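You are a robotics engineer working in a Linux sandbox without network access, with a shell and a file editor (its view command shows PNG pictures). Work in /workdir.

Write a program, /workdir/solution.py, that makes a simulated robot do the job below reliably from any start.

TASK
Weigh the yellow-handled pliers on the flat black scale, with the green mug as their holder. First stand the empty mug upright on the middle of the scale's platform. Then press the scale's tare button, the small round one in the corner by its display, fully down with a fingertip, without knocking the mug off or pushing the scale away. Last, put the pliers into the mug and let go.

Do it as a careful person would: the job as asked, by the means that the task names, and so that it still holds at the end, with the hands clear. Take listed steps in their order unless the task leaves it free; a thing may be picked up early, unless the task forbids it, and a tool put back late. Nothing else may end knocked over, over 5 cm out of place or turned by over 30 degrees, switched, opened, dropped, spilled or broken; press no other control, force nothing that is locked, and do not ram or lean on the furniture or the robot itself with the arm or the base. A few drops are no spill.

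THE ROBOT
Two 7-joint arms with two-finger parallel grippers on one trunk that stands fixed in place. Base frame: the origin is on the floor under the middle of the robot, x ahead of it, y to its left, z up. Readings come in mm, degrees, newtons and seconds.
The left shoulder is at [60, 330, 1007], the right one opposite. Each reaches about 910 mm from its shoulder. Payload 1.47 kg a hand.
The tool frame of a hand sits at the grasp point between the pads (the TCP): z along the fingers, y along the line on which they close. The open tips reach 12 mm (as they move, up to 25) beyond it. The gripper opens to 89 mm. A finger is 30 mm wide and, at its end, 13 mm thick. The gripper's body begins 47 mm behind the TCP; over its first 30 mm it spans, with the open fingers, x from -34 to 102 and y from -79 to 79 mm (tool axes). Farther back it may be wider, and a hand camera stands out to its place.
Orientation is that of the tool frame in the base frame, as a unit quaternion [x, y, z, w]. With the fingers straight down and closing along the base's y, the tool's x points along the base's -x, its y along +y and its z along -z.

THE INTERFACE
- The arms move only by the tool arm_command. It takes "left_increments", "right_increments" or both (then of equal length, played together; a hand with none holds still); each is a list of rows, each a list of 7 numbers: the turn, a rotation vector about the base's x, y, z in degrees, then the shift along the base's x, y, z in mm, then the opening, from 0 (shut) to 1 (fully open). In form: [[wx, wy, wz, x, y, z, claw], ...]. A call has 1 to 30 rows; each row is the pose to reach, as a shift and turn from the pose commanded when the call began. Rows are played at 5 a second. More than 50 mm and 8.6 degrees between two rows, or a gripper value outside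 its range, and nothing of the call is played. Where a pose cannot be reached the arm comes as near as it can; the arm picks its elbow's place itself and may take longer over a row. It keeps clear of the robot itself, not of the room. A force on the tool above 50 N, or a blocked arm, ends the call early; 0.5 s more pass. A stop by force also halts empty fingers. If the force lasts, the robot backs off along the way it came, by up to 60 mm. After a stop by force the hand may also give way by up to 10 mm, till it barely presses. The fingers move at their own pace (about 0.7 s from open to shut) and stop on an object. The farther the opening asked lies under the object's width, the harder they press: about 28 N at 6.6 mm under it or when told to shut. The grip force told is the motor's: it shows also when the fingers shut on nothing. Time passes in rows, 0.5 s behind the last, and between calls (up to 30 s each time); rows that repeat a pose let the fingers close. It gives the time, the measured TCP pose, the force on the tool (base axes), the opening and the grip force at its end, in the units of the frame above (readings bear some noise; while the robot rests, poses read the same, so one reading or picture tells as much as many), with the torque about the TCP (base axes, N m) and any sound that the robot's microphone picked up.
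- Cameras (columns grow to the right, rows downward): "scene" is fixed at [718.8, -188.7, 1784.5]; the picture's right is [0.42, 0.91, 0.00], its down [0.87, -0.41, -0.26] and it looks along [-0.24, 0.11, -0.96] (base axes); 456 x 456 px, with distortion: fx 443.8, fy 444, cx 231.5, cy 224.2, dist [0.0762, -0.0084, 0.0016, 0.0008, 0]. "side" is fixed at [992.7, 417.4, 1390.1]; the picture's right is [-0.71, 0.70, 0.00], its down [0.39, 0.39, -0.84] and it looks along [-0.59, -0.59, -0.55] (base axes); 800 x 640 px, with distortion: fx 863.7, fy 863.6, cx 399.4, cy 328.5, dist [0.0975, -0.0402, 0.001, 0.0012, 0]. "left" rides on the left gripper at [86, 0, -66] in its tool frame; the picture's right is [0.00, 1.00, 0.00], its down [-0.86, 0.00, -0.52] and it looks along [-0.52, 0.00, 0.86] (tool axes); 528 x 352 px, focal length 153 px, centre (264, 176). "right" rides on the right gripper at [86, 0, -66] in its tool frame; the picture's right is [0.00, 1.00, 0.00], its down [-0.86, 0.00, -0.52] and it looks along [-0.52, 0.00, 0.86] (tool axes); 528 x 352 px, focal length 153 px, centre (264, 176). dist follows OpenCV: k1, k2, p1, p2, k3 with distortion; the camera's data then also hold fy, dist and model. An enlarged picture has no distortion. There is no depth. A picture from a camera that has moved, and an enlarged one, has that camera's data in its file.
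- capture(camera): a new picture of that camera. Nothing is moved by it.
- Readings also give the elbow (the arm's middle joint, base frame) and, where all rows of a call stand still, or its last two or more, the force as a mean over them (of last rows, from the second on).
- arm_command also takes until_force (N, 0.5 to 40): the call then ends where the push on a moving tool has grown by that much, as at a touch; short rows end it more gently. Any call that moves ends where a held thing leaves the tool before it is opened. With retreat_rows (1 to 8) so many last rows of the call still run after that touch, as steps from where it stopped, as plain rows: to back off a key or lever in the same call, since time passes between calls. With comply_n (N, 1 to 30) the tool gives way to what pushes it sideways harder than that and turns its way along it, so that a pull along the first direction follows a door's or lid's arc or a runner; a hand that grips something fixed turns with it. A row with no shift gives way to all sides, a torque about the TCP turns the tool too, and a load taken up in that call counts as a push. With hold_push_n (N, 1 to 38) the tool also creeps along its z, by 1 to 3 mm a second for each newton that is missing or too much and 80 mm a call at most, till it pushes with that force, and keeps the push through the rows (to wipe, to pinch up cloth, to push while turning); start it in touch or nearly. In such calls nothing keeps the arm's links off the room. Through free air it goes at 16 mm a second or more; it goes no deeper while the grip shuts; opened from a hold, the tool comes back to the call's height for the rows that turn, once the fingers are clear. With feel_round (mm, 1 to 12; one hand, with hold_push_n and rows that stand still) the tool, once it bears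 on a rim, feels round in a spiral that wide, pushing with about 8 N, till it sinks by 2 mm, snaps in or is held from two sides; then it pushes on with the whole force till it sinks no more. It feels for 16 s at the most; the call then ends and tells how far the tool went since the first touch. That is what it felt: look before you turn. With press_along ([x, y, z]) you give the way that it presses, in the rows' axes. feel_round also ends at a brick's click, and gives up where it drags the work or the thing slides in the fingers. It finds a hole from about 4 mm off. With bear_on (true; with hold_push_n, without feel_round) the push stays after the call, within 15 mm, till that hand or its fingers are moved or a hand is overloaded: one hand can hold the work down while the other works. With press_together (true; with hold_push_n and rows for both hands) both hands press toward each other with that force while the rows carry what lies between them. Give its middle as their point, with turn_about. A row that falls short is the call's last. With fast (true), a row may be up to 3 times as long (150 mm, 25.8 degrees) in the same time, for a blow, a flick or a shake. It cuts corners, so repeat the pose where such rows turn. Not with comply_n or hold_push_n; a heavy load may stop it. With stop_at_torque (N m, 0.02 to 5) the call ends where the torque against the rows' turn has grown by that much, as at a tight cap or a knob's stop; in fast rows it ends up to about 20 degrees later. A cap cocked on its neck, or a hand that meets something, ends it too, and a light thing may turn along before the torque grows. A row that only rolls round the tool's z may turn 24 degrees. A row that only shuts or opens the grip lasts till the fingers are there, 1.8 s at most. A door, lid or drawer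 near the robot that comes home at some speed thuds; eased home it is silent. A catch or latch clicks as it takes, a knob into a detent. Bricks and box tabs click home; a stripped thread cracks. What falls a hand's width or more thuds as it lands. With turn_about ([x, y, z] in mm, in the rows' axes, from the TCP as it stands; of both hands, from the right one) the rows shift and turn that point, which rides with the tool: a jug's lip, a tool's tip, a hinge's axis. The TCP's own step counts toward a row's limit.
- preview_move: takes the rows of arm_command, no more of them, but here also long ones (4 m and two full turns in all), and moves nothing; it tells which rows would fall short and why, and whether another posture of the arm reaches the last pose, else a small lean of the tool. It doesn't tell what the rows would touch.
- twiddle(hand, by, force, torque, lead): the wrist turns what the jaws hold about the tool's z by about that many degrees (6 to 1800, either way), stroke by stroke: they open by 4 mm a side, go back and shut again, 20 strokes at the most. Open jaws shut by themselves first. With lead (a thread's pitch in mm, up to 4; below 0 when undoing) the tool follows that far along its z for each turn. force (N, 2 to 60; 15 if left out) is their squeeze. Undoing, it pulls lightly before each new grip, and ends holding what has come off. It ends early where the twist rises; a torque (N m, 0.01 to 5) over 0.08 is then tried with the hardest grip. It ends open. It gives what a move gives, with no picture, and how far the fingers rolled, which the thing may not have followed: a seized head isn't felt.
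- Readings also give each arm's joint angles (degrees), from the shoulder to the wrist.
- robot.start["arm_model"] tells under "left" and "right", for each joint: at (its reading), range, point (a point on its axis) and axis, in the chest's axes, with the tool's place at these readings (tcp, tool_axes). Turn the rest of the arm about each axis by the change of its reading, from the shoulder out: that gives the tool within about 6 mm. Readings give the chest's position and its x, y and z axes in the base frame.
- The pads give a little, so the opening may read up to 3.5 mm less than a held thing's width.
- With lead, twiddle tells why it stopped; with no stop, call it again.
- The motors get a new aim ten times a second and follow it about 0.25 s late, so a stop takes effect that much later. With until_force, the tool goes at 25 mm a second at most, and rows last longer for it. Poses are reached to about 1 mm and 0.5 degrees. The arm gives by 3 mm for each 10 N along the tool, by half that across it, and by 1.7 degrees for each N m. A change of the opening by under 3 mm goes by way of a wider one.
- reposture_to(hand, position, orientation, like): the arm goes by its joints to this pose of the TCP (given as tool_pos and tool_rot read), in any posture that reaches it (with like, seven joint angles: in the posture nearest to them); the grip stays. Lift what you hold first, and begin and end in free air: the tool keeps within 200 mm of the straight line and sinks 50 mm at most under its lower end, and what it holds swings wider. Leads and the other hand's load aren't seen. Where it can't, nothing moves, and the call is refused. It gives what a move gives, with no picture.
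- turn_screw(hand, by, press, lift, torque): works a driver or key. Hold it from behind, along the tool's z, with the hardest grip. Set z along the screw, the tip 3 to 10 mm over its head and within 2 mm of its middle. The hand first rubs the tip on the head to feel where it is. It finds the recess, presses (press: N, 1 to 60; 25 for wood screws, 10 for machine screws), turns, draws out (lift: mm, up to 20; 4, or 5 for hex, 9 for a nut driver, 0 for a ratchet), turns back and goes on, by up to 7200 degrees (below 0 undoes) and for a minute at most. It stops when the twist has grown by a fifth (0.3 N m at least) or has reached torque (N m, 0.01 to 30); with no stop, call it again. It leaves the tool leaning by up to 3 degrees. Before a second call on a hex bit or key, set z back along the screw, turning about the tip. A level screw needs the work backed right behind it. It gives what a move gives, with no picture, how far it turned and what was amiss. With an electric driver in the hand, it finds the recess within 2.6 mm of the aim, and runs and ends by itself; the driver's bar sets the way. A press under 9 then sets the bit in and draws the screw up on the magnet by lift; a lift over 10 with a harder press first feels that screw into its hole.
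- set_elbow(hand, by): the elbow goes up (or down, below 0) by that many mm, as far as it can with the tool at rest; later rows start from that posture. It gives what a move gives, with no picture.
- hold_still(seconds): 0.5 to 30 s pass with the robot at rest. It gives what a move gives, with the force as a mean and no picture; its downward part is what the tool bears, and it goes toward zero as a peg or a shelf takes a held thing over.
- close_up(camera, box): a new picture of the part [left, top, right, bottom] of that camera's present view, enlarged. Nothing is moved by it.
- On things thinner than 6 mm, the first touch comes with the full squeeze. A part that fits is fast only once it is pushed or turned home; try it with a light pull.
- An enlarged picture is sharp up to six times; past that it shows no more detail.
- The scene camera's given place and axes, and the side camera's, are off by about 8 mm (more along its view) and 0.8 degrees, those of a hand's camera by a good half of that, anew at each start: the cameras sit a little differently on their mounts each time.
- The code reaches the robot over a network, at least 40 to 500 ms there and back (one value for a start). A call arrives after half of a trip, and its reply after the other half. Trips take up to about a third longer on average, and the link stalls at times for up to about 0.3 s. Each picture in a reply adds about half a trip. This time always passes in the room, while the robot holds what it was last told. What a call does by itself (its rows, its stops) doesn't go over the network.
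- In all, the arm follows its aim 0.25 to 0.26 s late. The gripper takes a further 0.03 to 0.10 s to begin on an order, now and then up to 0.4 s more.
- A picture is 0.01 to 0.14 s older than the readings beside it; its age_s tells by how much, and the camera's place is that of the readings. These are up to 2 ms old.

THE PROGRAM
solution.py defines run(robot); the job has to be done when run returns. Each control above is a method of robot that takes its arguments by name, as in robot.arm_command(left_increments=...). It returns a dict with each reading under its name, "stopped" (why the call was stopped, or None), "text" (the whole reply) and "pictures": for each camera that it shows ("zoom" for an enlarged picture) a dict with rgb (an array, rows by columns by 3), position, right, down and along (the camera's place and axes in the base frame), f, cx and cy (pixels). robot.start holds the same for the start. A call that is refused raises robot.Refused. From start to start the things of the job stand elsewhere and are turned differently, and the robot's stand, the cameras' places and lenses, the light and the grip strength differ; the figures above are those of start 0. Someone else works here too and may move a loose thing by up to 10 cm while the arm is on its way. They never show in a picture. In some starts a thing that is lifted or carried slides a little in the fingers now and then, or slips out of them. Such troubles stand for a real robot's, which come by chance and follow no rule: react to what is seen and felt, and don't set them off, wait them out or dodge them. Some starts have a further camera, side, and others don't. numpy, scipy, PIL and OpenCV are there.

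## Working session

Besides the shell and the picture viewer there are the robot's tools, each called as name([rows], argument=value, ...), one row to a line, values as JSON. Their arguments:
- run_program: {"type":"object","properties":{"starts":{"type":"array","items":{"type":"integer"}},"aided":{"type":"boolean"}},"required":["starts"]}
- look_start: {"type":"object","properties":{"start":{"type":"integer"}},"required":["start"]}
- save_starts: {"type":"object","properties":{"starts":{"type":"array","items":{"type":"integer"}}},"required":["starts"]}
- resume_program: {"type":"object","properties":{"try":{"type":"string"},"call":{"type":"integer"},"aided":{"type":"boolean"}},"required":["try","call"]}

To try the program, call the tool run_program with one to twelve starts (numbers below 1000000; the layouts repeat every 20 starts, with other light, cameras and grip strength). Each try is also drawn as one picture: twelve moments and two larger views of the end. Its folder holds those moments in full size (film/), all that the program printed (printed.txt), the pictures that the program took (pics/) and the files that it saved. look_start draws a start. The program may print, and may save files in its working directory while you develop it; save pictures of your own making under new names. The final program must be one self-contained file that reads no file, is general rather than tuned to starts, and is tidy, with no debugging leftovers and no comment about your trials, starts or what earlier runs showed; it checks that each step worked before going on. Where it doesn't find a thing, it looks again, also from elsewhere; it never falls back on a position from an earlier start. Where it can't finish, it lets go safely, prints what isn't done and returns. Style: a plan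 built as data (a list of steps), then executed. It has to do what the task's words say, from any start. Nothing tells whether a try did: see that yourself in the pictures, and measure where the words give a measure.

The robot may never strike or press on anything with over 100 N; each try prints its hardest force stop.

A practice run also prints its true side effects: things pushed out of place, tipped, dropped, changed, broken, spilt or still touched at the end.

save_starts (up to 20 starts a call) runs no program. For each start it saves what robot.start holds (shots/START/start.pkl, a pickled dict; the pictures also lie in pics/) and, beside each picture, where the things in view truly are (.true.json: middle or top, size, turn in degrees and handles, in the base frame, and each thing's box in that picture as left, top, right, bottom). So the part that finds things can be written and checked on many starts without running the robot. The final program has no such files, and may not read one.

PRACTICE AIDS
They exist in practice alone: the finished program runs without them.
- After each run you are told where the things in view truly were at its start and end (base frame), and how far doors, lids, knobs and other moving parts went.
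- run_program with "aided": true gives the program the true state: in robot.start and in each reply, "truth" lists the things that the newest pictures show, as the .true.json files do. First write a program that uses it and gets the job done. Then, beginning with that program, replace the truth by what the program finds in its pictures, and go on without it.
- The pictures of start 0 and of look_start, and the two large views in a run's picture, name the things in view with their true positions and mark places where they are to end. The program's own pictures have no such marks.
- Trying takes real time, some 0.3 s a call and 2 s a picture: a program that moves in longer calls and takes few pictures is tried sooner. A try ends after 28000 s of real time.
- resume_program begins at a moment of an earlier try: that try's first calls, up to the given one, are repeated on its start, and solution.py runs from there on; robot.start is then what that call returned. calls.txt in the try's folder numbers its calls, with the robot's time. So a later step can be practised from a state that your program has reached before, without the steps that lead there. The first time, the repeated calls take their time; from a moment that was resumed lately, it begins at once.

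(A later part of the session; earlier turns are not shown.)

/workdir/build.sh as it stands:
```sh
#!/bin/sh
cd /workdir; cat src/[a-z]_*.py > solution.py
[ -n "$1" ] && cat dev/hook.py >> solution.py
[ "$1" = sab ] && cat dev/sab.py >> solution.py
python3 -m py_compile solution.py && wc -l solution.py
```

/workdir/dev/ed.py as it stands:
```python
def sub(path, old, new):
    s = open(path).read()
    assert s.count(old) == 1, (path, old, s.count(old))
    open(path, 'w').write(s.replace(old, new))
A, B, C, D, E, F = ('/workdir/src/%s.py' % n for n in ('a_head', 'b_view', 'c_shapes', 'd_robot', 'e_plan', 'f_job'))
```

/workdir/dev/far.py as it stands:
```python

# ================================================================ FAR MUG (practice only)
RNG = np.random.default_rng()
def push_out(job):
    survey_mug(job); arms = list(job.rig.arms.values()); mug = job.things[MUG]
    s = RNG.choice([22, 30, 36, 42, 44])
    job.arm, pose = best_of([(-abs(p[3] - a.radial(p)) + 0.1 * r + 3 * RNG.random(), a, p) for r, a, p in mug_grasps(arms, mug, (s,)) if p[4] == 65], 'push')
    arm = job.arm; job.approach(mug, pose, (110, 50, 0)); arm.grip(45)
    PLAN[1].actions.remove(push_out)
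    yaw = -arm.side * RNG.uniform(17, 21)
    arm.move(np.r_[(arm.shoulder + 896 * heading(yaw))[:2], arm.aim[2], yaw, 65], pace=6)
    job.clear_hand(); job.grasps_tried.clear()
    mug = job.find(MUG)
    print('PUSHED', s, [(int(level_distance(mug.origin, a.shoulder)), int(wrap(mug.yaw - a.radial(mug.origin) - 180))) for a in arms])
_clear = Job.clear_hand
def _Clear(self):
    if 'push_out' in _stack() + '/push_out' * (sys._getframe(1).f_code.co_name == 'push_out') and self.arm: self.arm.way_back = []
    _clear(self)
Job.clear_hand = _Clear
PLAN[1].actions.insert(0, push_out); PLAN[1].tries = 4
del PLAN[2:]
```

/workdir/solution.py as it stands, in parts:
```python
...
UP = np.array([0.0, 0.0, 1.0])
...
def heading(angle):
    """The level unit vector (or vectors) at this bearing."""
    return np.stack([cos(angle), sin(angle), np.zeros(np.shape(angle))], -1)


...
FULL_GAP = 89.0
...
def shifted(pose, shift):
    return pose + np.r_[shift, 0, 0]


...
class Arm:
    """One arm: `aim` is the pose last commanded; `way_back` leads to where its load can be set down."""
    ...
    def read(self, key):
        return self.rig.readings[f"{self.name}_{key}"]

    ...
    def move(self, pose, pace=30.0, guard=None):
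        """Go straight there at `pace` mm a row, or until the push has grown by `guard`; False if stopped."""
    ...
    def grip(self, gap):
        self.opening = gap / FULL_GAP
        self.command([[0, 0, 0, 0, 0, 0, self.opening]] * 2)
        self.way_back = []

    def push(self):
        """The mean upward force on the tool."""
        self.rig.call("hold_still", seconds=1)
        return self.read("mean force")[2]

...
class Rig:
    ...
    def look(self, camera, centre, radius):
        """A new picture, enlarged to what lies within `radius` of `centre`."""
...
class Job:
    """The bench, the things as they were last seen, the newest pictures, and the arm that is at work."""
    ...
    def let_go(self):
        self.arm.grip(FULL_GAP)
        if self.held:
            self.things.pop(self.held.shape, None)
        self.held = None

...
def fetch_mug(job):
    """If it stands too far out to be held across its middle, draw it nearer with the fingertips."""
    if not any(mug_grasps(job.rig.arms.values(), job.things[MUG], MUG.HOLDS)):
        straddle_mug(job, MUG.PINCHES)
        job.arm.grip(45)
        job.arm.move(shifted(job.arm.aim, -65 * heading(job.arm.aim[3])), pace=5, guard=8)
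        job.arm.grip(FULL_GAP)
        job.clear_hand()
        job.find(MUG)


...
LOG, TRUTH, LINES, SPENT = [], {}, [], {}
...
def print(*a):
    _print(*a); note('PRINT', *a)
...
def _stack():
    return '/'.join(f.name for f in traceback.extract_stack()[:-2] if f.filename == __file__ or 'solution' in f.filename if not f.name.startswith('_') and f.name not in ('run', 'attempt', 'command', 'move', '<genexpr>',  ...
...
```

run_program(starts=[2,6,7,9,12,14], aided=true)

```text
start 2: the program ran to its end; ended at 146 s after 93 calls; force stops 0; side effects: none; picture: runs/031_start2/film.png
truly, at the start (base frame, mm): mug middle [853.0, 26.0, 847.0], turned 88.0 degrees; kitchen scale pan top [580.0, 118.0, 818.0], turned 0.0 degrees; kitchen scale tare button middle [635.0, 14.0, 819.0], slid to -0.0 (shut 0.0, open 2.0); pliers middle [594.0, -247.0, 808.0], turned 8.0 degrees; duct tape roll middle [532.0, -124.0, 825.0], turned -52.0 degrees; kitchen scale middle [580.0, 100.0, 809.0], turned 0.0 degrees
truly, at the end (base frame, mm): mug middle [967.0, 65.0, 847.0], turned 84.0 degrees; kitchen scale pan top [580.0, 118.0, 818.0], turned 0.0 degrees; kitchen scale tare button middle [635.0, 14.0, 819.0], slid to -0.0 (shut 0.0, open 2.0); pliers middle [594.0, -247.0, 808.0], turned 8.0 degrees; roller wheel middle [558.0, -389.0, 816.0], turned to -0.2 degrees (shut 0.0, open 360.0); seam roller middle [519.0, -451.0, 812.0], turned -122.0 degrees; pliers handle middle [607.0, -270.0, 809.0], turned to 0.0 degrees (shut 0.0, open 28.0); duct tape roll middle [532.0, -124.0, 825.0], turned -52.0 degrees; tape release button middle [596.0, -532.0, 817.0], slid to -0.0 (shut 0.0, open 3.0); tape measure middle [573.0, -559.0,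 817.0], turned -21.0 degrees; tape strip middle [699.0, -410.0, 800.0], turned -86.0 degrees; measuring tape middle [610.0, -601.0, 817.0], slid to 44.0 (shut 0.0, open 50.0); kitchen scale middle [580.0, 100.0, 809.0], turned 0.0 degrees; pencil middle [325.0, -605.0, 804.0], turned -98.0 degrees; measuring tape middle [657.0, -619.0, 817.0], slid to 50.0 (shut 0.0, open 50.0); tape strip middle [705.0, -118.0, 800.0], turned -87.0 degrees
truly, parts that move: kitchen scale tare button slides from 0 (shut) to 2 (open) mm: -0 at the start, -0 to -0 on the way, -0 at the end; pliers handle turns from 0 (shut) to 28 (open) degrees: 0 at the start, 0 to 0 on the way, 0 at the end; roller wheel turns from 0 (shut) to 360 (open) degrees: -0.2 at the start, -0.2 to -0.2 on the way, -0.2 at the end; tape release button slides from 0 (shut) to 3 (open) mm: -0 at the start, -0 to -0 on the way, -0 at the end; measuring tape slides from 0 (shut) to 50 (open) mm: 44 at the start, 44 to 50 on the way, 50 at the end
PUSHED 22 [(929, -74), (916, -116)]
stand the mug on the middle of the platform: the mug can't be seen at the expected place
stand the mug on the middle of the platform: the arms have no way to grip the mug
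stand the mug on the middle of the platform: the arms have no way to grip the mug
stand the mug on the middle of the platform: the arms have no way to grip the mug
Not done: stand the mug on the middle of the platform
t=92 pics=66 real=288

start 6: the program ran to its end; ended at 144 s after 101 calls; force stops 0; side effects: none; picture: runs/031_start6/film.png
truly, at the start (base frame, mm): mug middle [882.0, 44.0, 847.0], turned 69.0 degrees; kitchen scale pan top [580.0, 168.0, 818.0], turned 0.0 degrees; kitchen scale tare button middle [635.0, 64.0, 819.0], slid to -0.0 (shut 0.0, open 2.0); pliers middle [530.0, -240.0, 808.0], turned -37.0 degrees; duct tape roll middle [532.0, -74.0, 825.0], turned -52.0 degrees; pliers handle middle [524.0, -265.0, 809.0], turned to 0.0 degrees (shut 0.0, open 28.0); kitchen scale middle [580.0, 150.0, 809.0], turned 0.0 degrees
truly, at the end (base frame, mm): mug middle [586.0, 185.0, 865.0], turned 70.0 degrees; kitchen scale pan top [580.0, 168.0, 818.0], turned 0.0 degrees; kitchen scale tare button middle [635.0, 64.0, 819.0], slid to -0.0 (shut 0.0, open 2.0); pliers middle [530.0, -240.0, 808.0], turned -37.0 degrees; seam roller middle [519.0, -401.0, 812.0], turned -122.0 degrees; roller wheel middle [558.0, -339.0, 816.0], turned to -0.2 degrees (shut 0.0, open 360.0); pliers handle middle [524.0, -265.0, 809.0], turned to 0.0 degrees (shut 0.0, open 28.0); tape release button middle [596.0, -482.0, 817.0], slid to -0.0 (shut 0.0, open 3.0); tape measure middle [573.0, -509.0, 817.0], turned -21.0 degrees; measuring tape middle [610.0, -551.0, 817.0], slid to 44.0 (shut 0.0, open 50.0); kitchen scale middle [580.0, 150.0, 809.0], turned 0.0 degrees; tape strip middle [699.0, -360.0, 800.0], turned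 -86.0 degrees; pencil middle [325.0, -555.0, 804.0], turned -98.0 degrees; measuring tape middle [657.0, -569.0, 817.0], slid to 50.0 (shut 0.0, open 50.0); eraser middle [375.0, -630.0, 806.0], turned -65.0 degrees; duct tape roll middle [532.0, -74.0, 825.0], turned -52.0 degrees
truly, parts that move: kitchen scale tare button slides from 0 (shut) to 2 (open) mm: -0 at the start, -0 to -0 on the way, -0 at the end; pliers handle turns from 0 (shut) to 28 (open) degrees: 0 at the start, 0 to 0 on the way, 0 at the end; roller wheel turns from 0 (shut) to 360 (open) degrees: -0.2 at the start, -0.2 to -0.2 on the way, -0.2 at the end; tape release button slides from 0 (shut) to 3 (open) mm: -0 at the start, -0 to -0 on the way, -0 at the end; measuring tape slides from 0 (shut) to 50 (open) mm: 44 at the start, 44 to 50 on the way, 50 at the end
PUSHED 30 [(948, -91), (927, -132)]
Done.
t=143 pics=51 real=238

start 7: the program ran to its end; ended at 180 s after 133 calls; force stops 0; side effects: none; picture: runs/031_start7/film.png
truly, at the start (base frame, mm): mug middle [886.0, 52.0, 847.0], turned -32.0 degrees; kitchen scale pan top [580.0, 168.0, 818.0], turned 0.0 degrees; kitchen scale tare button middle [635.0, 64.0, 819.0], slid to -0.0 (shut 0.0, open 2.0); pliers middle [582.0, -275.0, 808.0], turned 5.0 degrees; kitchen scale middle [580.0, 150.0, 809.0], turned 0.0 degrees; duct tape roll middle [532.0, -74.0, 825.0], turned -52.0 degrees
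truly, at the end (base frame, mm): mug middle [597.0, 162.0, 865.0], turned -13.0 degrees; kitchen scale pan top [580.0, 168.0, 818.0], turned 0.0 degrees; kitchen scale tare button middle [635.0, 64.0, 819.0], slid to -0.0 (shut 0.0, open 2.0); pliers middle [582.0, -275.0, 808.0], turned 5.0 degrees; roller wheel middle [559.0, -338.0, 816.0], turned to -0.2 degrees (shut 0.0, open 360.0); seam roller middle [520.0, -401.0, 812.0], turned -122.0 degrees; pliers handle middle [594.0, -298.0, 809.0], turned to 0.0 degrees (shut 0.0, open 28.0); tape release button middle [596.0, -481.0, 817.0], slid to -0.0 (shut 0.0, open 3.0); tape measure middle [573.0, -508.0, 817.0], turned -21.0 degrees; measuring tape middle [611.0, -551.0, 817.0], slid to 44.0 (shut 0.0, open 50.0); tape strip middle [699.0, -360.0, 800.0], turned -85.0 degrees; kitchen scale middle [580.0, 150.0, 809.0], turned 0.0 degrees; pencil middle [325.0, -555.0, 804.0], turned -98.0 degrees; duct tape roll middle [532.0, -74.0, 825.0], turned -52.0 degrees; measuring tape middle [657.0, -569.0, 817.0], slid to 50.0 (shut 0.0, open 50.0); eraser middle [375.0, -630.0, 806.0], turned -65.0 degrees
truly, parts that move: kitchen scale tare button slides from 0 (shut) to 2 (open) mm: -0 at the start, -0 to -0 on the way, -0 at the end; pliers handle turns from 0 (shut) to 28 (open) degrees: 0 at the start, 0 to 0 on the way, 0 at the end; roller wheel turns from 0 (shut) to 360 (open) degrees: -0.2 at the start, -0.2 to -0.2 on the way, -0.2 at the end; tape release button slides from 0 (shut) to 3 (open) mm: -0 at the start, -0 to -0 on the way, -0 at the end; measuring tape slides from 0 (shut) to 50 (open) mm: 44 at the start, 44 to 50 on the way, 50 at the end
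PUSHED 30 [(925, 166), (951, 124)]
stand the mug on the middle of the platform: the mug can't be seen at the expected place
Done.
t=179 pics=69 real=322

start 9: the program ran to its end; ended at 241 s after 141 calls; force stops 0; side effects: none; picture: runs/031_start9/film.png
truly, at the start (base frame, mm): mug middle [847.0, 86.0, 847.0], turned -159.0 degrees; kitchen scale pan top [580.0, 168.0, 818.0], turned 0.0 degrees; kitchen scale tare button middle [635.0, 64.0, 819.0], slid to -0.0 (shut 0.0, open 2.0); pliers middle [570.0, -260.0, 808.0], turned 0.0 degrees; duct tape roll middle [532.0, -74.0, 825.0], turned -52.0 degrees; pliers handle middle [581.0, -284.0, 809.0], turned to 0.0 degrees (shut 0.0, open 28.0); roller wheel middle [559.0, -338.0, 816.0], turned to -0.2 degrees (shut 0.0, open 360.0); kitchen scale middle [580.0, 150.0, 809.0], turned 0.0 degrees
truly, at the end (base frame, mm): mug middle [567.0, 156.0, 865.0], turned -138.0 degrees; kitchen scale pan top [580.0, 168.0, 818.0], turned 0.0 degrees; kitchen scale tare button middle [635.0, 64.0, 819.0], slid to -0.0 (shut 0.0, open 2.0); pliers middle [570.0, -260.0, 808.0], turned 0.0 degrees; roller wheel middle [559.0, -338.0, 816.0], turned to -0.2 degrees (shut 0.0, open 360.0); seam roller middle [520.0, -401.0, 812.0], turned -122.0 degrees; pliers handle middle [581.0, -284.0, 809.0], turned to 0.0 degrees (shut 0.0, open 28.0); tape release button middle [596.0, -481.0, 817.0], slid to -0.0 (shut 0.0, open 3.0); tape measure middle [573.0, -508.0, 817.0], turned -21.0 degrees; measuring tape middle [611.0, -551.0, 817.0], slid to 44.0 (shut 0.0, open 50.0); tape strip middle [699.0, -360.0, 800.0], turned -85.0 degrees; kitchen scale middle [580.0, 150.0, 809.0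], turned 0.0 degrees; pencil middle [325.0, -555.0, 804.0], turned -98.0 degrees; duct tape roll middle [532.0, -74.0, 825.0], turned -52.0 degrees; measuring tape middle [657.0, -569.0, 817.0], slid to 50.0 (shut 0.0, open 50.0); eraser middle [375.0, -630.0, 806.0], turned -65.0 degrees
truly, parts that move: kitchen scale tare button slides from 0 (shut) to 2 (open) mm: -0 at the start, -0 to -0 on the way, -0 at the end; pliers handle turns from 0 (shut) to 28 (open) degrees: 0 at the start, 0 to 0 on the way, 0 at the end; roller wheel turns from 0 (shut) to 360 (open) degrees: -0.2 at the start, -0.2 to -0.2 on the way, -0.2 at the end; tape release button slides from 0 (shut) to 3 (open) mm: -0 at the start, -0 to -0 on the way, -0 at the end; measuring tape slides from 0 (shut) to 50 (open) mm: 44 at the start, 44 to 50 on the way, 50 at the end
stand the mug on the middle of the platform: the mug can't be seen at the expected place
PUSHED 30 [(930, 41), (925, 0)]
stand the mug on the middle of the platform: the arms have no way to grip the mug
Done.
t=239 pics=77 real=381

start 12: the program ran to its end; ended at 98 s after 88 calls; force stops 0; side effects: none; picture: runs/031_start12/film.png
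truly, at the start (base frame, mm): mug middle [857.0, 35.0, 847.0], turned 132.0 degrees; kitchen scale pan top [580.0, 118.0, 818.0], turned 0.0 degrees; kitchen scale tare button middle [635.0, 14.0, 819.0], slid to -0.0 (shut 0.0, open 2.0); pliers middle [581.0, -253.0, 808.0], turned 10.0 degrees; kitchen scale middle [580.0, 100.0, 809.0], turned 0.0 degrees; duct tape roll middle [532.0, -124.0, 825.0], turned -52.0 degrees; pliers handle middle [595.0, -275.0, 809.0], turned to 0.0 degrees (shut 0.0, open 28.0)
truly, at the end (base frame, mm): mug middle [933.0, 16.0, 847.0], turned -175.0 degrees; kitchen scale pan top [580.0, 118.0, 818.0], turned 0.0 degrees; kitchen scale tare button middle [635.0, 14.0, 819.0], slid to -0.0 (shut 0.0, open 2.0); pliers middle [581.0, -253.0, 808.0], turned 10.0 degrees; roller wheel middle [558.0, -389.0, 816.0], turned to -0.2 degrees (shut 0.0, open 360.0); seam roller middle [519.0, -451.0, 812.0], turned -122.0 degrees; pliers handle middle [595.0, -275.0, 809.0], turned to 0.0 degrees (shut 0.0, open 28.0); tape release button middle [596.0, -532.0, 817.0], slid to -0.0 (shut 0.0, open 3.0); tape measure middle [573.0, -559.0, 817.0], turned -21.0 degrees; duct tape roll middle [532.0, -124.0, 825.0], turned -52.0 degrees; tape strip middle [699.0, -410.0, 800.0], turned -86.0 degrees; measuring tape middle [610.0, -601.0, 817.0], slid to 44.0 (shut 0.0, open 50.0); pencil middle [325.0, -605.0, 804.0], turned -98.0 degrees; kitchen scale middle [580.0, 100.0, 809.0], turned 0.0 degrees; measuring tape middle [657.0, -619.0, 817.0], slid to 50.0 (shut 0.0, open 50.0)
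truly, parts that move: kitchen scale tare button slides from 0 (shut) to 2 (open) mm: -0 at the start, -0 to -0 on the way, -0 at the end; pliers handle turns from 0 (shut) to 28 (open) degrees: 0 at the start, 0 to 0 on the way, 0 at the end; roller wheel turns from 0 (shut) to 360 (open) degrees: -0.2 at the start, -0.2 to -0.2 on the way, -0.2 at the end; tape release button slides from 0 (shut) to 3 (open) mm: -0 at the start, -0 to -0 on the way, -0 at the end; measuring tape slides from 0 (shut) to 50 (open) mm: 44 at the start, 44 to 50 on the way, 50 at the end
PUSHED 44 [(944, 24), (957, -16)]
stand the mug on the middle of the platform: the arms have no way to grip the mug
stand the mug on the middle of the platform: the arms have no way to grip the mug
stand the mug on the middle of the platform: the arms have no way to grip the mug
stand the mug on the middle of the platform: the arms have no way to grip the mug
Not done: stand the mug on the middle of the platform
t=48 pics=69 real=237

start 14: the program ran to its end; ended at 115 s after 88 calls; force stops 0; side effects: none; picture: runs/031_start14/film.png
truly, at the start (base frame, mm): mug middle [868.0, -53.0, 847.0], turned -177.0 degrees; kitchen scale pan top [580.0, 68.0, 818.0], turned 0.0 degrees; kitchen scale tare button middle [635.0, -36.0, 819.0], slid to -0.0 (shut 0.0, open 2.0); pliers middle [581.0, -313.0, 808.0], turned -165.0 degrees; duct tape roll middle [532.0, -174.0, 825.0], turned -52.0 degrees; pliers handle middle [565.0, -293.0, 809.0], turned to 0.0 degrees (shut 0.0, open 28.0); kitchen scale middle [580.0, 50.0, 809.0], turned 0.0 degrees; roller wheel middle [558.0, -439.0, 816.0], turned to -0.2 degrees (shut 0.0, open 360.0)
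truly, at the end (base frame, mm): mug middle [950.0, -36.0, 847.0], turned -171.0 degrees; kitchen scale pan top [580.0, 68.0, 818.0], turned 0.0 degrees; kitchen scale tare button middle [635.0, -36.0, 819.0], slid to -0.0 (shut 0.0, open 2.0); pliers middle [581.0, -313.0, 808.0], turned -165.0 degrees; roller wheel middle [558.0, -439.0, 816.0], turned to -0.2 degrees (shut 0.0, open 360.0); seam roller middle [519.0, -501.0, 812.0], turned -122.0 degrees; pliers handle middle [565.0, -293.0, 809.0], turned to 0.0 degrees (shut 0.0, open 28.0); tape release button middle [596.0, -582.0, 817.0], slid to -0.0 (shut 0.0, open 3.0); tape measure middle [573.0, -609.0, 817.0], turned -21.0 degrees; duct tape roll middle [532.0, -174.0, 825.0], turned -52.0 degrees; tape strip middle [699.0, -460.0, 800.0], turned -86.0 degrees; kitchen scale middle [580.0, 50.0, 809.0], turned 0.0 degrees; pencil middle [325.0, -655.0, 804.0], turned -98.0 degrees; measuring tape middle [657.0, -669.0, 817.0], slid to 50.0 (shut 0.0, open 50.0)
truly, parts that move: kitchen scale tare button slides from 0 (shut) to 2 (open) mm: -0 at the start, -0 to -0 on the way, -0 at the end; pliers handle turns from 0 (shut) to 28 (open) degrees: 0 at the start, 0 to 0 on the way, 0 at the end; roller wheel turns from 0 (shut) to 360 (open) degrees: -0.2 at the start, -0.2 to -0.2 on the way, -0.2 at the end; tape release button slides from 0 (shut) to 3 (open) mm: -0 at the start, -0 to -0 on the way, -0 at the end; measuring tape slides from 0 (shut) to 50 (open) mm: 50 at the start, 44 to 50 on the way, 50 at the end
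PUSHED 44 [(976, 31), (953, -8)]
stand the mug on the middle of the platform: the arms have no way to grip the mug
stand the mug on the middle of the platform: the arms have no way to grip the mug
stand the mug on the middle of the platform: the arms have no way to grip the mug
stand the mug on the middle of the platform: the arms have no way to grip the mug
Not done: stand the mug on the middle of the platform
t=54 pics=69 real=254
```

```bash
cd /workdir; for s in 7 9; do echo == $s; sed -n '/PUSHED/,/pick_mug\/lift\/go/p' runs/031_start$s/trace.txt | grep -v YELLOW | sed -e 's/E \[[^]]*\]//' -e 's/straddle_mug\/approach/sa/' | cut -c1-170; done
```

```text
== 7
PRINT PUSHED 30 [(925, 166), (951, 124)]
SEE 27 ['s', 'l', 'r'] mug [938.3  36.5 895.3] yaw -32 tilt 2 gape 0 s 0.66  ERR [ 1.1 -1.4  0.3] a 0 ttilt 0 0,0:0.62/0 0,14:0.68/2 0,26:0.68/2
    61.8 l fetch_mug/sa/swing [ 818.4   76.  1033.7  -18.4   65.1] q [ 19  37   0  88   8 -10  -8]  F [0.3, -0.4, 0.2] gap 88.7 0.1  
    63.4 l fetch_mug/sa/go [819.   76.7 933.3 -18.5  65.2] q [ 16  48   4  88   5 -21  -7]  F [0.5, -0.1, -0.7] gap 88.7 0.0  
SEE 30 ['l'] mug [938.   37.6 895.3] yaw -31 tilt 2 gape 0 s 0.46  ERR [ 0.9 -0.4  0.3] a 1 ttilt 0
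    66.0 l fetch_mug/sa/go [852.2  66.8 916.9 -18.5  65.1] q [ 17  56   3  75   5 -17  -7]  F [-0.2, 0.4, 0.2] gap 88.7 0.0  
SEE 31 ['l'] mug [937.8  37.6 895.3] yaw -39 tilt 2 gape 0 s 0.47  ERR [ 0.7 -0.3  0.3] a -7 ttilt 0
    68.4 l fetch_mug/sa/go [882.   55.5 902.3 -18.4  65.1] q [ 18  66   1  60   6 -11  -7]  F [-0.1, 0.0, 0.2] gap 88.7 0.1  
SEE 32 ['l'] mug [938.2  37.8 895.3] yaw -31 tilt 2 gape 0 s 0.47  ERR [ 1.1 -0.1  0.3] a 1 ttilt 0
    70.9 l fetch_mug/sa/go [912.6  47.1 887.  -18.5  65.1] q [19 84 -1 27  6  2 -4]  F [0.6, 0.0, 0.6] gap 88.7 0.0  
SEE 33 ['l'] mug [938.6  37.7 895.3] yaw -31 tilt 2 gape 0 s 0.48  ERR [ 1.4 -0.2  0.3] a 1 ttilt 0
    72.4 l fetch_mug/grip [912.8  46.  887.8 -18.5  65.2] q [19 85 -2 25  6  3 -3]  F [-1.2, -1.5, 0.4] gap 76.9 27.7  
    76.0 l fetch_mug [851.4  66.8 887.5 -18.5  65.3] q [ 16  60   4  74   5 -20  -8]  F [2.1, -0.4, 0.8] gap 76.9 27.4  
    77.2 l fetch_mug/grip [851.   67.1 886.8 -18.5  65.1] q [ 16  60   4  74   5 -19  -8]  F [0.2, 0.3, 0.2] gap 88.9 0.0  
    79.0 l fetch_mug/clear_hand [791.1  87.1 916.4 -18.5  65.1] q [ 15  45   5  97   4 -27  -7]  F [0.3, 0.0, -0.1] gap 88.9 0.0  
    80.6 l fetch_mug/clear_hand [ 791.6   86.6 1033.5  -18.5   65.1] q [ 17  32   3  96   7 -14  -7]  F [-0.6, -0.1, -1.2] gap 88.9 0.1  
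    83.2 l fetch_mug/clear_hand/swing [ 477.8  372.4 1113.5  -68.8   52.2] q [ 42 -31 -59 121  26  70 -90]  F [-0.3, 0.6, 0.3] gap 88.9 0.2  
SEE 34 ['s', 'l', 'r'] mug [877.2  57.3 895.1] yaw -33 tilt 2 gape 0 s 0.56  ERR [ 1.1 -1.6  0.1] a -1 ttilt 0 0,0:0.08/0 0,14:0.67/2 0,26:0.61/2
    89.3 l pick_mug/sa/swing [ 779.9   91.  1033.1  -18.1   64.8] q [ 16  30   4 100  12 -15 -12]  F [0.2, -0.2, -0.3] gap 88.9 0.2  
    90.9 l pick_mug/sa/go [779.2  90.4 916.6 -18.3  64.9] q [ 13  43   8 100   7 -29 -11]  F [-0.1, -0.4, -1.1] gap 88.9 0.0  
SEE 37 ['l'] NONE mug
SEE 38 ['l'] mug [937.   68.9 894.6] yaw 0 tilt 0 gape 0 s 0.21  ERR [ 5.2 -1.5 -0.4] a 30 ttilt 0
PRINT stand the mug on the middle of the platform: the mug can't be seen at the expected place
    93.2 l clear_hand [718.9 111.  946.5 -18.7  65. ] q [ 10  30  10 118   6 -33  -9]  F [-0.2, 0.7, -0.7] gap 88.9 0.0  
    94.6 l clear_hand [ 719.4  110.5 1034.5  -18.5   65. ] q [ 11  19   9 116   8 -21 -10]  F [0.1, 0.6, 0.4] gap 88.9 0.0  
    97.3 l clear_hand/swing [ 477.6  371.9 1114.3  -69.    52.2] q [ 42 -31 -59 121  26  71 -90]  F [-0.4, -0.6, 0.2] gap 88.9 0.0  
SEE 39 ['s', 'l', 'r'] scale [580.9 149.  816.8] yaw -0 tilt 0 gape 0 s 0.90  ERR [ 0.9 -1.  -1.2] a -0 ttilt 0
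SEE 39 ['s', 'l', 'r'] NONE mug 0,0:0.08/0 0,14:0.08/9 0,26:0.08/9
SEE 42 ['s', 'l', 'r'] mug [933.7  69.1 893.8] yaw -29 tilt 0 gape 0 s 0.57  ERR [ 1.9 -1.3 -1.2] a 1 ttilt 0 0,0:0.57/0 0,14:0.64/2 0,26:0.63/2
SEE 45 ['s', 'l', 'r'] mug [933.8  69.1 893.8] yaw -29 tilt 0 gape 0 s 0.58  ERR [ 2.  -1.3 -1.2] a 1 ttilt 0 0,0:0.58/0 0,14:0.65/2 0,26:0.62/2
   113.7 l fetch_mug/sa/swing [ 823.7  101.8 1034.1  -16.5   65. ] q [ 17  37   0  88   4 -11  -4]  F [-0.1, -0.2, 0.0] gap 88.9 0.0  
   115.3 l fetch_mug/sa/go [823.9 101.3 915.3 -16.6  64.9] q [ 15  49   2  89   3 -23  -4]  F [-0.1, 0.8, -0.4] gap 88.9 0.0  
SEE 48 ['l'] mug [935.   69.1 893.8] yaw -28 tilt 0 gape 0 s 0.36  ERR [ 3.2 -1.3 -1.2] a 2 ttilt 0
   118.0 l fetch_mug/sa/go [859.3  91.6 899.4 -16.6  64.9] q [ 16  58   1  75   3 -18  -4]  F [-0.3, -0.9, -0.9] gap 88.9 0.1  
SEE 49 ['l'] mug [934.3  69.9 893.8] yaw -28 tilt 0 gape 0 s 0.44  ERR [ 2.5 -0.5 -1.2] a 2 ttilt 0
   120.5 l fetch_mug/sa/go [889.1  83.  884.8 -16.6  65. ] q [ 16  67   0  59   3 -12  -3]  F [0.0, 1.0, 1.2] gap 88.9 0.1  
SEE 50 ['l'] mug [933.6  70.6 893.8] yaw -29 tilt 0 gape 0 s 0.40  ERR [ 1.8  0.3 -1.2] a 1 ttilt 0
   122.9 l fetch_mug/sa/go [918.3  75.4 869.8 -16.6  64.9] q [17 85  0 29  3  0 -2]  F [-0.3, 0.4, 0.2] gap 88.9 0.0  
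SEE 51 ['l'] mug [934.   71.1 893.8] yaw -30 tilt 0 gape 0 s 0.53  ERR [ 2.2  0.7 -1.2] a 0 ttilt 0
   124.4 l fetch_mug/grip [919.   74.8 869.9 -16.8  65.1] q [17 86  0 26  3  1 -2]  F [-1.5, -0.5, 0.6] gap 79.2 28.2  
   128.0 l fetch_mug [857.3  93.1 869.7 -16.7  65. ] q [ 15  61   2  74   2 -21  -4]  F [1.4, -0.1, -0.4] gap 79.2 27.7  
   129.2 l fetch_mug/grip [857.3  93.1 869.7 -16.7  65. ] q [ 15  61   2  74   2 -21  -4]  F [-0.5, 0.1, 0.0] gap 88.8 0.0  
   131.0 l fetch_mug/clear_hand [796.2 112.  899.6 -16.7  65. ] q [ 16  46   0  97   0 -29   0]  F [0.5, 0.6, -0.5] gap 88.8 0.0  
   132.9 l fetch_mug/clear_hand [ 796.7  111.3 1033.6  -16.7   65. ] q [ 16  31   0  97   0 -14  -1]  F [-0.8, -0.5, -0.5] gap 88.8 0.1  
   135.5 l fetch_mug/clear_hand/swing [ 477.3  372.7 1113.5  -68.7   52.1] q [ 42 -31 -59 121  26  71 -90]  F [0.2, -0.2, 0.0] gap 88.8 0.2  
SEE 52 ['s', 'l', 'r'] mug [872.7  88.  895. ] yaw -31 tilt 2 gape 0 s 0.55  ERR [ 1.9 -1.4 -0. ] a -1 ttilt 0 0,0:0.11/0 0,14:0.66/2 0,26:0.64/2
   142.9 l pick_mug/sa/swing [ 786.4  114.8 1034.2  -16.5   54.9] q [16 28  0 95  0  1  0]  F [0.1, -0.5, 0.2] gap 88.8 0.0  
   144.5 l pick_mug/sa/go [786.1 114.5 939.5 -16.5  54.9] q [ 16  36   0  99   0 -10   0]  F [-0.2, -1.1, -0.7] gap 88.8 0.0  
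SEE 55 ['l'] mug [872.7  88.3 895. ] yaw -29 tilt 2 gape 0 s 0.48  ERR [ 1.9 -1.  -0. ] a 1 ttilt 0
   147.3 l pick_mug/sa/go [817.7 105.8 917.2 -16.5  54.9] q [16 44  0 89  0 -8  0]  F [0.0, 0.5, 0.2] gap 88.8 0.1  
SEE 56 ['l'] mug [873.8  88.6 895. ] yaw -30 tilt 2 gape 0 s 0.55  ERR [ 3.  -0.7 -0. ] a 0 ttilt 0
   149.8 l pick_mug/sa/go [846.5  98.1 896.9 -16.5  54.9] q [16 52  0 78  0 -5  0]  F [-0.4, -0.7, 0.1] gap 88.8 0.0  
SEE 57 ['l'] mug [872.7  88.6 895. ] yaw -30 tilt 2 gape 0 s 0.77  ERR [ 1.9 -0.8 -0. ] a -0 ttilt 0
   153.0 l pick_mug/sa/go [872.8  89.5 877.4 -16.5  54.9] q [16 61  0 65  0 -2  0]  F [-0.8, 0.5, -0.1] gap 88.8 0.0  
SEE 58 ['l'] mug [873.4  87.9 895. ] yaw -30 tilt 2 gape 0 s 0.67  ERR [ 2.6 -1.4 -0. ] a -0 ttilt 0
   154.4 l pick_mug/lift/grip [872.9  88.5 877.6 -16.6  54.9] q [16 61  0 65  0 -2  0]  F [0.4, -0.6, 0.3] gap 79.3 27.2  
   156.4 l pick_mug/lift/go [873.5  89.6 924.7 -16.6  54.9] q [16 56  0 66  0  2  0]  F [0.1, -0.7, -3.3] gap 79.3 27.5  
== 9
PRINT PUSHED 30 [(930, 41), (925, 0)]
SEE 37 ['s', 'l', 'r'] mug [927.8  -6.9 895.9] yaw -160 tilt 2 gape 0 s 0.59  ERR [ 0.2 -1.3  0.9] a 0 ttilt 0 0,0:0.55/0 0,14:0.60/2 0,26:0.60/2
   107.0 r fetch_mug/sa/swing [ 813.9  -60.7 1034.4   25.1   64.9] q [ 6 39 16 87 -2 -9 -9]  F [0.1, 0.0, -0.6] gap 88.6 0.1  
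   109.0 r fetch_mug/sa/go [814.  -61.5 934.4  25.1  64.9] q [  6  49  16  88  -4 -20 -10]  F [-0.2, 0.1, -0.2] gap 88.6 0.0  
SEE 40 ['r'] mug [927.3  -6.9 895.9] yaw -159 tilt 2 gape 0 s 0.46  ERR [-0.3 -1.3  0.9] a 1 ttilt 0
   112.4 r fetch_mug/sa/go [846.3 -45.7 917.2  25.1  64.9] q [  9  57  15  75  -4 -15 -10]  F [-0.3, -0.1, -0.2] gap 88.6 0.1  
SEE 41 ['r'] mug [927.6  -6.8 895.9] yaw -159 tilt 2 gape 0 s 0.44  ERR [ 0.1 -1.2  0.9] a 1 ttilt 0
   115.5 r fetch_mug/sa/go [874.9 -31.9 903.1  25.1  64.9] q [ 12  67  14  59  -4  -9 -11]  F [0.3, -0.6, 0.5] gap 88.6 0.1  
SEE 42 ['r'] mug [927.7  -6.8 894.4] yaw -159 tilt 0 gape 0 s 0.49  ERR [ 0.2 -1.2 -0.6] a 1 ttilt 0
   118.7 r fetch_mug/sa/go [902.3 -18.8 886.7  25.3  65. ] q [ 16  84  15  29  -4   2 -13]  F [0.6, 0.0, -0.1] gap 88.6 0.1  
SEE 43 ['r'] mug [927.5  -7.1 895.9] yaw -160 tilt 2 gape 0 s 0.55  ERR [-0.1 -1.5  0.9] a -0 ttilt 0
   120.8 r fetch_mug/grip [902.3 -18.7 886.9  25.2  64.9] q [ 16  84  15  29  -4   2 -13]  F [-0.5, 1.6, 0.8] gap 76.7 23.9  
   125.3 r fetch_mug [842.8 -46.6 885.4  25.2  64.6] q [  9  60  15  75  -4 -18 -10]  F [-0.5, 1.3, -3.1] gap 75.9 24.2  
   127.5 r fetch_mug/grip [843.7 -46.6 885.8  25.3  65.1] q [  9  61  15  74  -5 -18 -10]  F [0.2, 0.5, -0.9] gap 88.9 0.0  
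   129.7 r fetch_mug/clear_hand [785.8 -74.2 915.8  25.1  65. ] q [  5  46  16  97  -5 -26  -9]  F [-0.5, -0.2, -0.2] gap 88.9 0.0  
   131.6 r fetch_mug/clear_hand [ 786.3  -73.2 1032.9   25.3   65.1] q [  3  33  18  97  -5 -13  -7]  F [-0.7, 0.2, -0.1] gap 88.9 0.0  
   134.3 r fetch_mug/clear_hand/swing [ 479.7 -351.3 1114.6   69.3   52.2] q [ 41 -31 -56 122  27  69 -90]  F [-0.3, 0.4, 0.4] gap 88.9 0.0  
SEE 44 ['s', 'l', 'r'] mug [914.6 -14.6 895.9] yaw -162 tilt 2 gape 0 s 0.59  ERR [-0.2 -0.4  0.9] a -0 ttilt 0 0,0:0.55/0 0,14:0.58/2 0,26:0.58/2
PRINT stand the mug on the middle of the platform: the arms have no way to grip the mug
SEE 47 ['s', 'l', 'r'] scale [580.8 149.6 817. ] yaw 0 tilt 0 gape 0 s 0.80  ERR [ 0.8 -0.4 -1. ] a 0 ttilt 0
SEE 47 ['s', 'l', 'r'] NONE mug 0,0:0.09/0 0,14:0.08/5 0,26:0.08/4
SEE 50 ['s', 'l', 'r'] mug [914.6 -14.6 895.9] yaw -162 tilt 2 gape 0 s 0.59  ERR [-0.2 -0.4  0.9] a 0 ttilt 0 0,0:0.55/0 0,14:0.59/2 0,26:0.57/2
SEE 53 ['s', 'l', 'r'] mug [914.6 -14.6 895.9] yaw -162 tilt 2 gape 0 s 0.59  ERR [-0.2 -0.4  0.9] a -0 ttilt 0 0,0:0.55/0 0,14:0.60/2 0,26:0.59/2
   158.7 r fetch_mug/sa/swing [ 819.8  -70.1 1034.8   30.5   60.1] q [  1  39  24  82  17   1 -35]  F [-0.1, -0.8, -0.6] gap 88.9 0.2  
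   160.7 r fetch_mug/sa/go [820.  -70.7 942.7  30.3  60. ] q [ -2  49  30  85  15  -8 -40]  F [-0.7, 0.4, 0.4] gap 88.9 0.0  
SEE 56 ['r'] mug [914.3 -14.7 895.9] yaw -163 tilt 2 gape 0 s 0.50  ERR [-0.5 -0.5  0.9] a -1 ttilt 0
   164.1 r fetch_mug/sa/go [849.5 -52.7 922.4  30.3  60. ] q [  4  56  25  72  14  -5 -38]  F [-0.3, -0.6, 0.4] gap 88.9 0.1  
SEE 57 ['r'] mug [914.3 -14.5 895.9] yaw -162 tilt 2 gape 0 s 0.54  ERR [-0.5 -0.3  0.9] a -0 ttilt 0
   167.2 r fetch_mug/sa/go [875.6 -36.9 905.9  30.3  60. ] q [  9  65  20  58  14   0 -36]  F [0.4, -0.1, 0.7] gap 88.9 0.1  
SEE 58 ['r'] mug [914.2 -14.6 895.9] yaw -161 tilt 2 gape 0 s 0.56  ERR [-0.6 -0.4  0.9] a 1 ttilt 0
   170.5 r fetch_mug/sa/go [901.3 -22.6 888.   30.3  60. ] q [ 16  82  14  26  11  12 -30]  F [-0.4, -0.3, 0.1] gap 88.9 0.1  
SEE 59 ['r'] mug [914.  -14.9 895.9] yaw -162 tilt 2 gape 0 s 0.77  ERR [-0.8 -0.6  0.9] a -0 ttilt 0
   173.2 r fetch_mug/grip [901.2 -22.2 888.5  30.3  60. ] q [ 16  82  14  26  11  12 -30]  F [-0.5, 0.2, 0.5] gap 80.1 24.0  
   177.1 r fetch_mug [845.8 -54.6 888.4  30.4  60. ] q [  2  60  28  73  13  -8 -40]  F [0.7, 0.1, 0.6] gap 80.1 23.7  
   178.6 r fetch_mug/grip [845.8 -54.6 888.4  30.3  60. ] q [  2  60  28  73  13  -8 -40]  F [-0.1, -0.1, -0.2] gap 89.0 0.1  
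   180.8 r fetch_mug/clear_hand [792.8 -85.2 922.9  30.4  60. ] q [ -8  47  36  95  12 -15 -40]  F [0.2, 0.6, -0.7] gap 89.0 0.1  
   182.7 r fetch_mug/clear_hand [ 792.9  -86.  1033.8   30.3   60. ] q [ -5  34  30  92  15  -2 -35]  F [0.0, -0.2, 0.3] gap 89.0 0.1  
   185.4 r fetch_mug/clear_hand/swing [ 479.6 -351.  1114.2   69.4   52.2] q [ 42 -31 -56 122  27  69 -89]  F [0.2, -0.8, 1.0] gap 89.0 0.1  
SEE 60 ['s', 'l', 'r'] mug [859.8 -47.6 895.4] yaw -164 tilt 2 gape 0 s 0.38  ERR [ 0.  -1.4  0.4] a -2 ttilt 0 0,0:0.09/0 0,14:0.48/2 0,26:0.49/2
   193.4 r pick_mug/sa/swing [ 789.6  -72.6 1033.9   19.6   40. ] q [20 34 -1 75  1 29 -1]  F [-0.4, -0.5, -0.1] gap 89.0 0.1  
   195.1 r pick_mug/sa/go [789.6 -73.6 972.2  19.2  39.9] q [20 37 -1 81  1 21  0]  F [0.6, 0.1, 1.2] gap 89.0 0.1  
SEE 63 ['r'] mug [860.4 -47.8 895. ] yaw -163 tilt 0 gape 0 s 0.88  ERR [ 0.6 -1.6  0. ] a -1 ttilt 0
   198.5 r pick_mug/sa/go [813.1 -63.3 940.7  19.2  39.9] q [20 45 -1 73  1 21  0]  F [0.2, 0.2, -0.1] gap 89.0 0.1  
SEE 64 ['r'] mug [860.3 -48.  895. ] yaw -162 tilt 0 gape 0 s 0.94  ERR [ 0.5 -1.8  0. ] a -0 ttilt 0
   201.6 r pick_mug/sa/go [834.6 -55.2 914.2  19.2  39.9] q [20 52 -1 64  1 22  0]  F [1.0, 0.0, -0.1] gap 89.0 0.1  
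SEE 65 ['r'] mug [859.9 -47.4 895.4] yaw -163 tilt 2 gape 0 s 0.95  ERR [ 0.2 -1.1  0.4] a -1 ttilt 0
   204.8 r pick_mug/sa/go [855.8 -48.9 887.3  19.2  39.9] q [20 62 -1 52  1 25  0]  F [1.3, -0.3, -0.6] gap 89.0 0.0  
SEE 66 ['r'] mug [860.  -47.3 895.4] yaw -163 tilt 2 gape 0 s 0.88  ERR [ 0.2 -1.   0.4] a -1 ttilt 0
   207.1 r pick_mug/lift/grip [856.  -49.1 887.7  19.4  40. ] q [19 62  0 52  1 25  0]  F [-1.2, 1.6, -0.6] gap 78.0 24.0  
   209.4 r pick_mug/lift/go [856.6 -49.4 934.4  19.3  40. ] q [19 59  0 49  1 31  0]  F [-0.6, -0.2, -2.4] gap 78.0 24.0  
```

```bash
cd /workdir; python3 - <<'EOF'
exec(open('/workdir/dev/ed.py').read())
sub(F, '''    """If it stands too far out to be held across its middle, draw it nearer with the fingertips."""
''', '''    """If it stands too far out to be held across its middle, pinch it and draw it nearer, just off the bench."""
''')
sub(F, '''        job.arm.move(shifted(job.arm.aim, -65 * heading(job.arm.aim[3])), pace=5, guard=8)
        job.arm.grip(FULL_GAP)
''', '''        for shift in (7 * UP, -65 * heading(job.arm.aim[3]), -6 * UP):
            job.arm.move(shifted(job.arm.aim, shift), pace=5, guard=8)
        job.let_go()
''')
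sub('/workdir/dev/far.py', "[22, 30, 36, 42, 44]", "[26, 30, 34, 38, 40]")
sub('/workdir/dev/far.py', """    arm.move(np.r_[(arm.shoulder + 896 * heading(yaw))[:2], arm.aim[2], yaw, 65], pace=6)
""", """    arm.move(np.r_[(arm.shoulder + 896 * heading(yaw))[:2], arm.aim[2] + 2, yaw, 65], pace=6)
""")
open('/workdir/dev/far.py','a').write('''
_letgo = Job.let_go
def _LetGo(self):
    if 'fetch_mug' in _stack():
        self.arm.push(); m = TRUTH.get('mug'); self.rig.look('scene', self.arm.position, 120); print('BEFORE RELEASE', TRUTH['mug']['centre'], 'tilt', TRUTH['mug']['tilt'], self.arm.read('mean force'))
    _letgo(self)
Job.let_go = _LetGo
_amove = Arm.move
def _AMove(self, pose, *a, **k):
    r = _amove(self, pose, *a, **k)
    if _stack().endswith('fetch_mug'): self.rig.look('scene', self.position, 120); print('  tilt', TRUTH['mug']['tilt'], TRUTH['mug']['centre'], self.read('ft_force'), self.read('finger_gap'))
    return r
Arm.move = _AMove
''')
EOF
./build.sh dev; cat dev/far.py >> solution.py; python3 -m py_compile solution.py
```

```text
1446 solution.py
```

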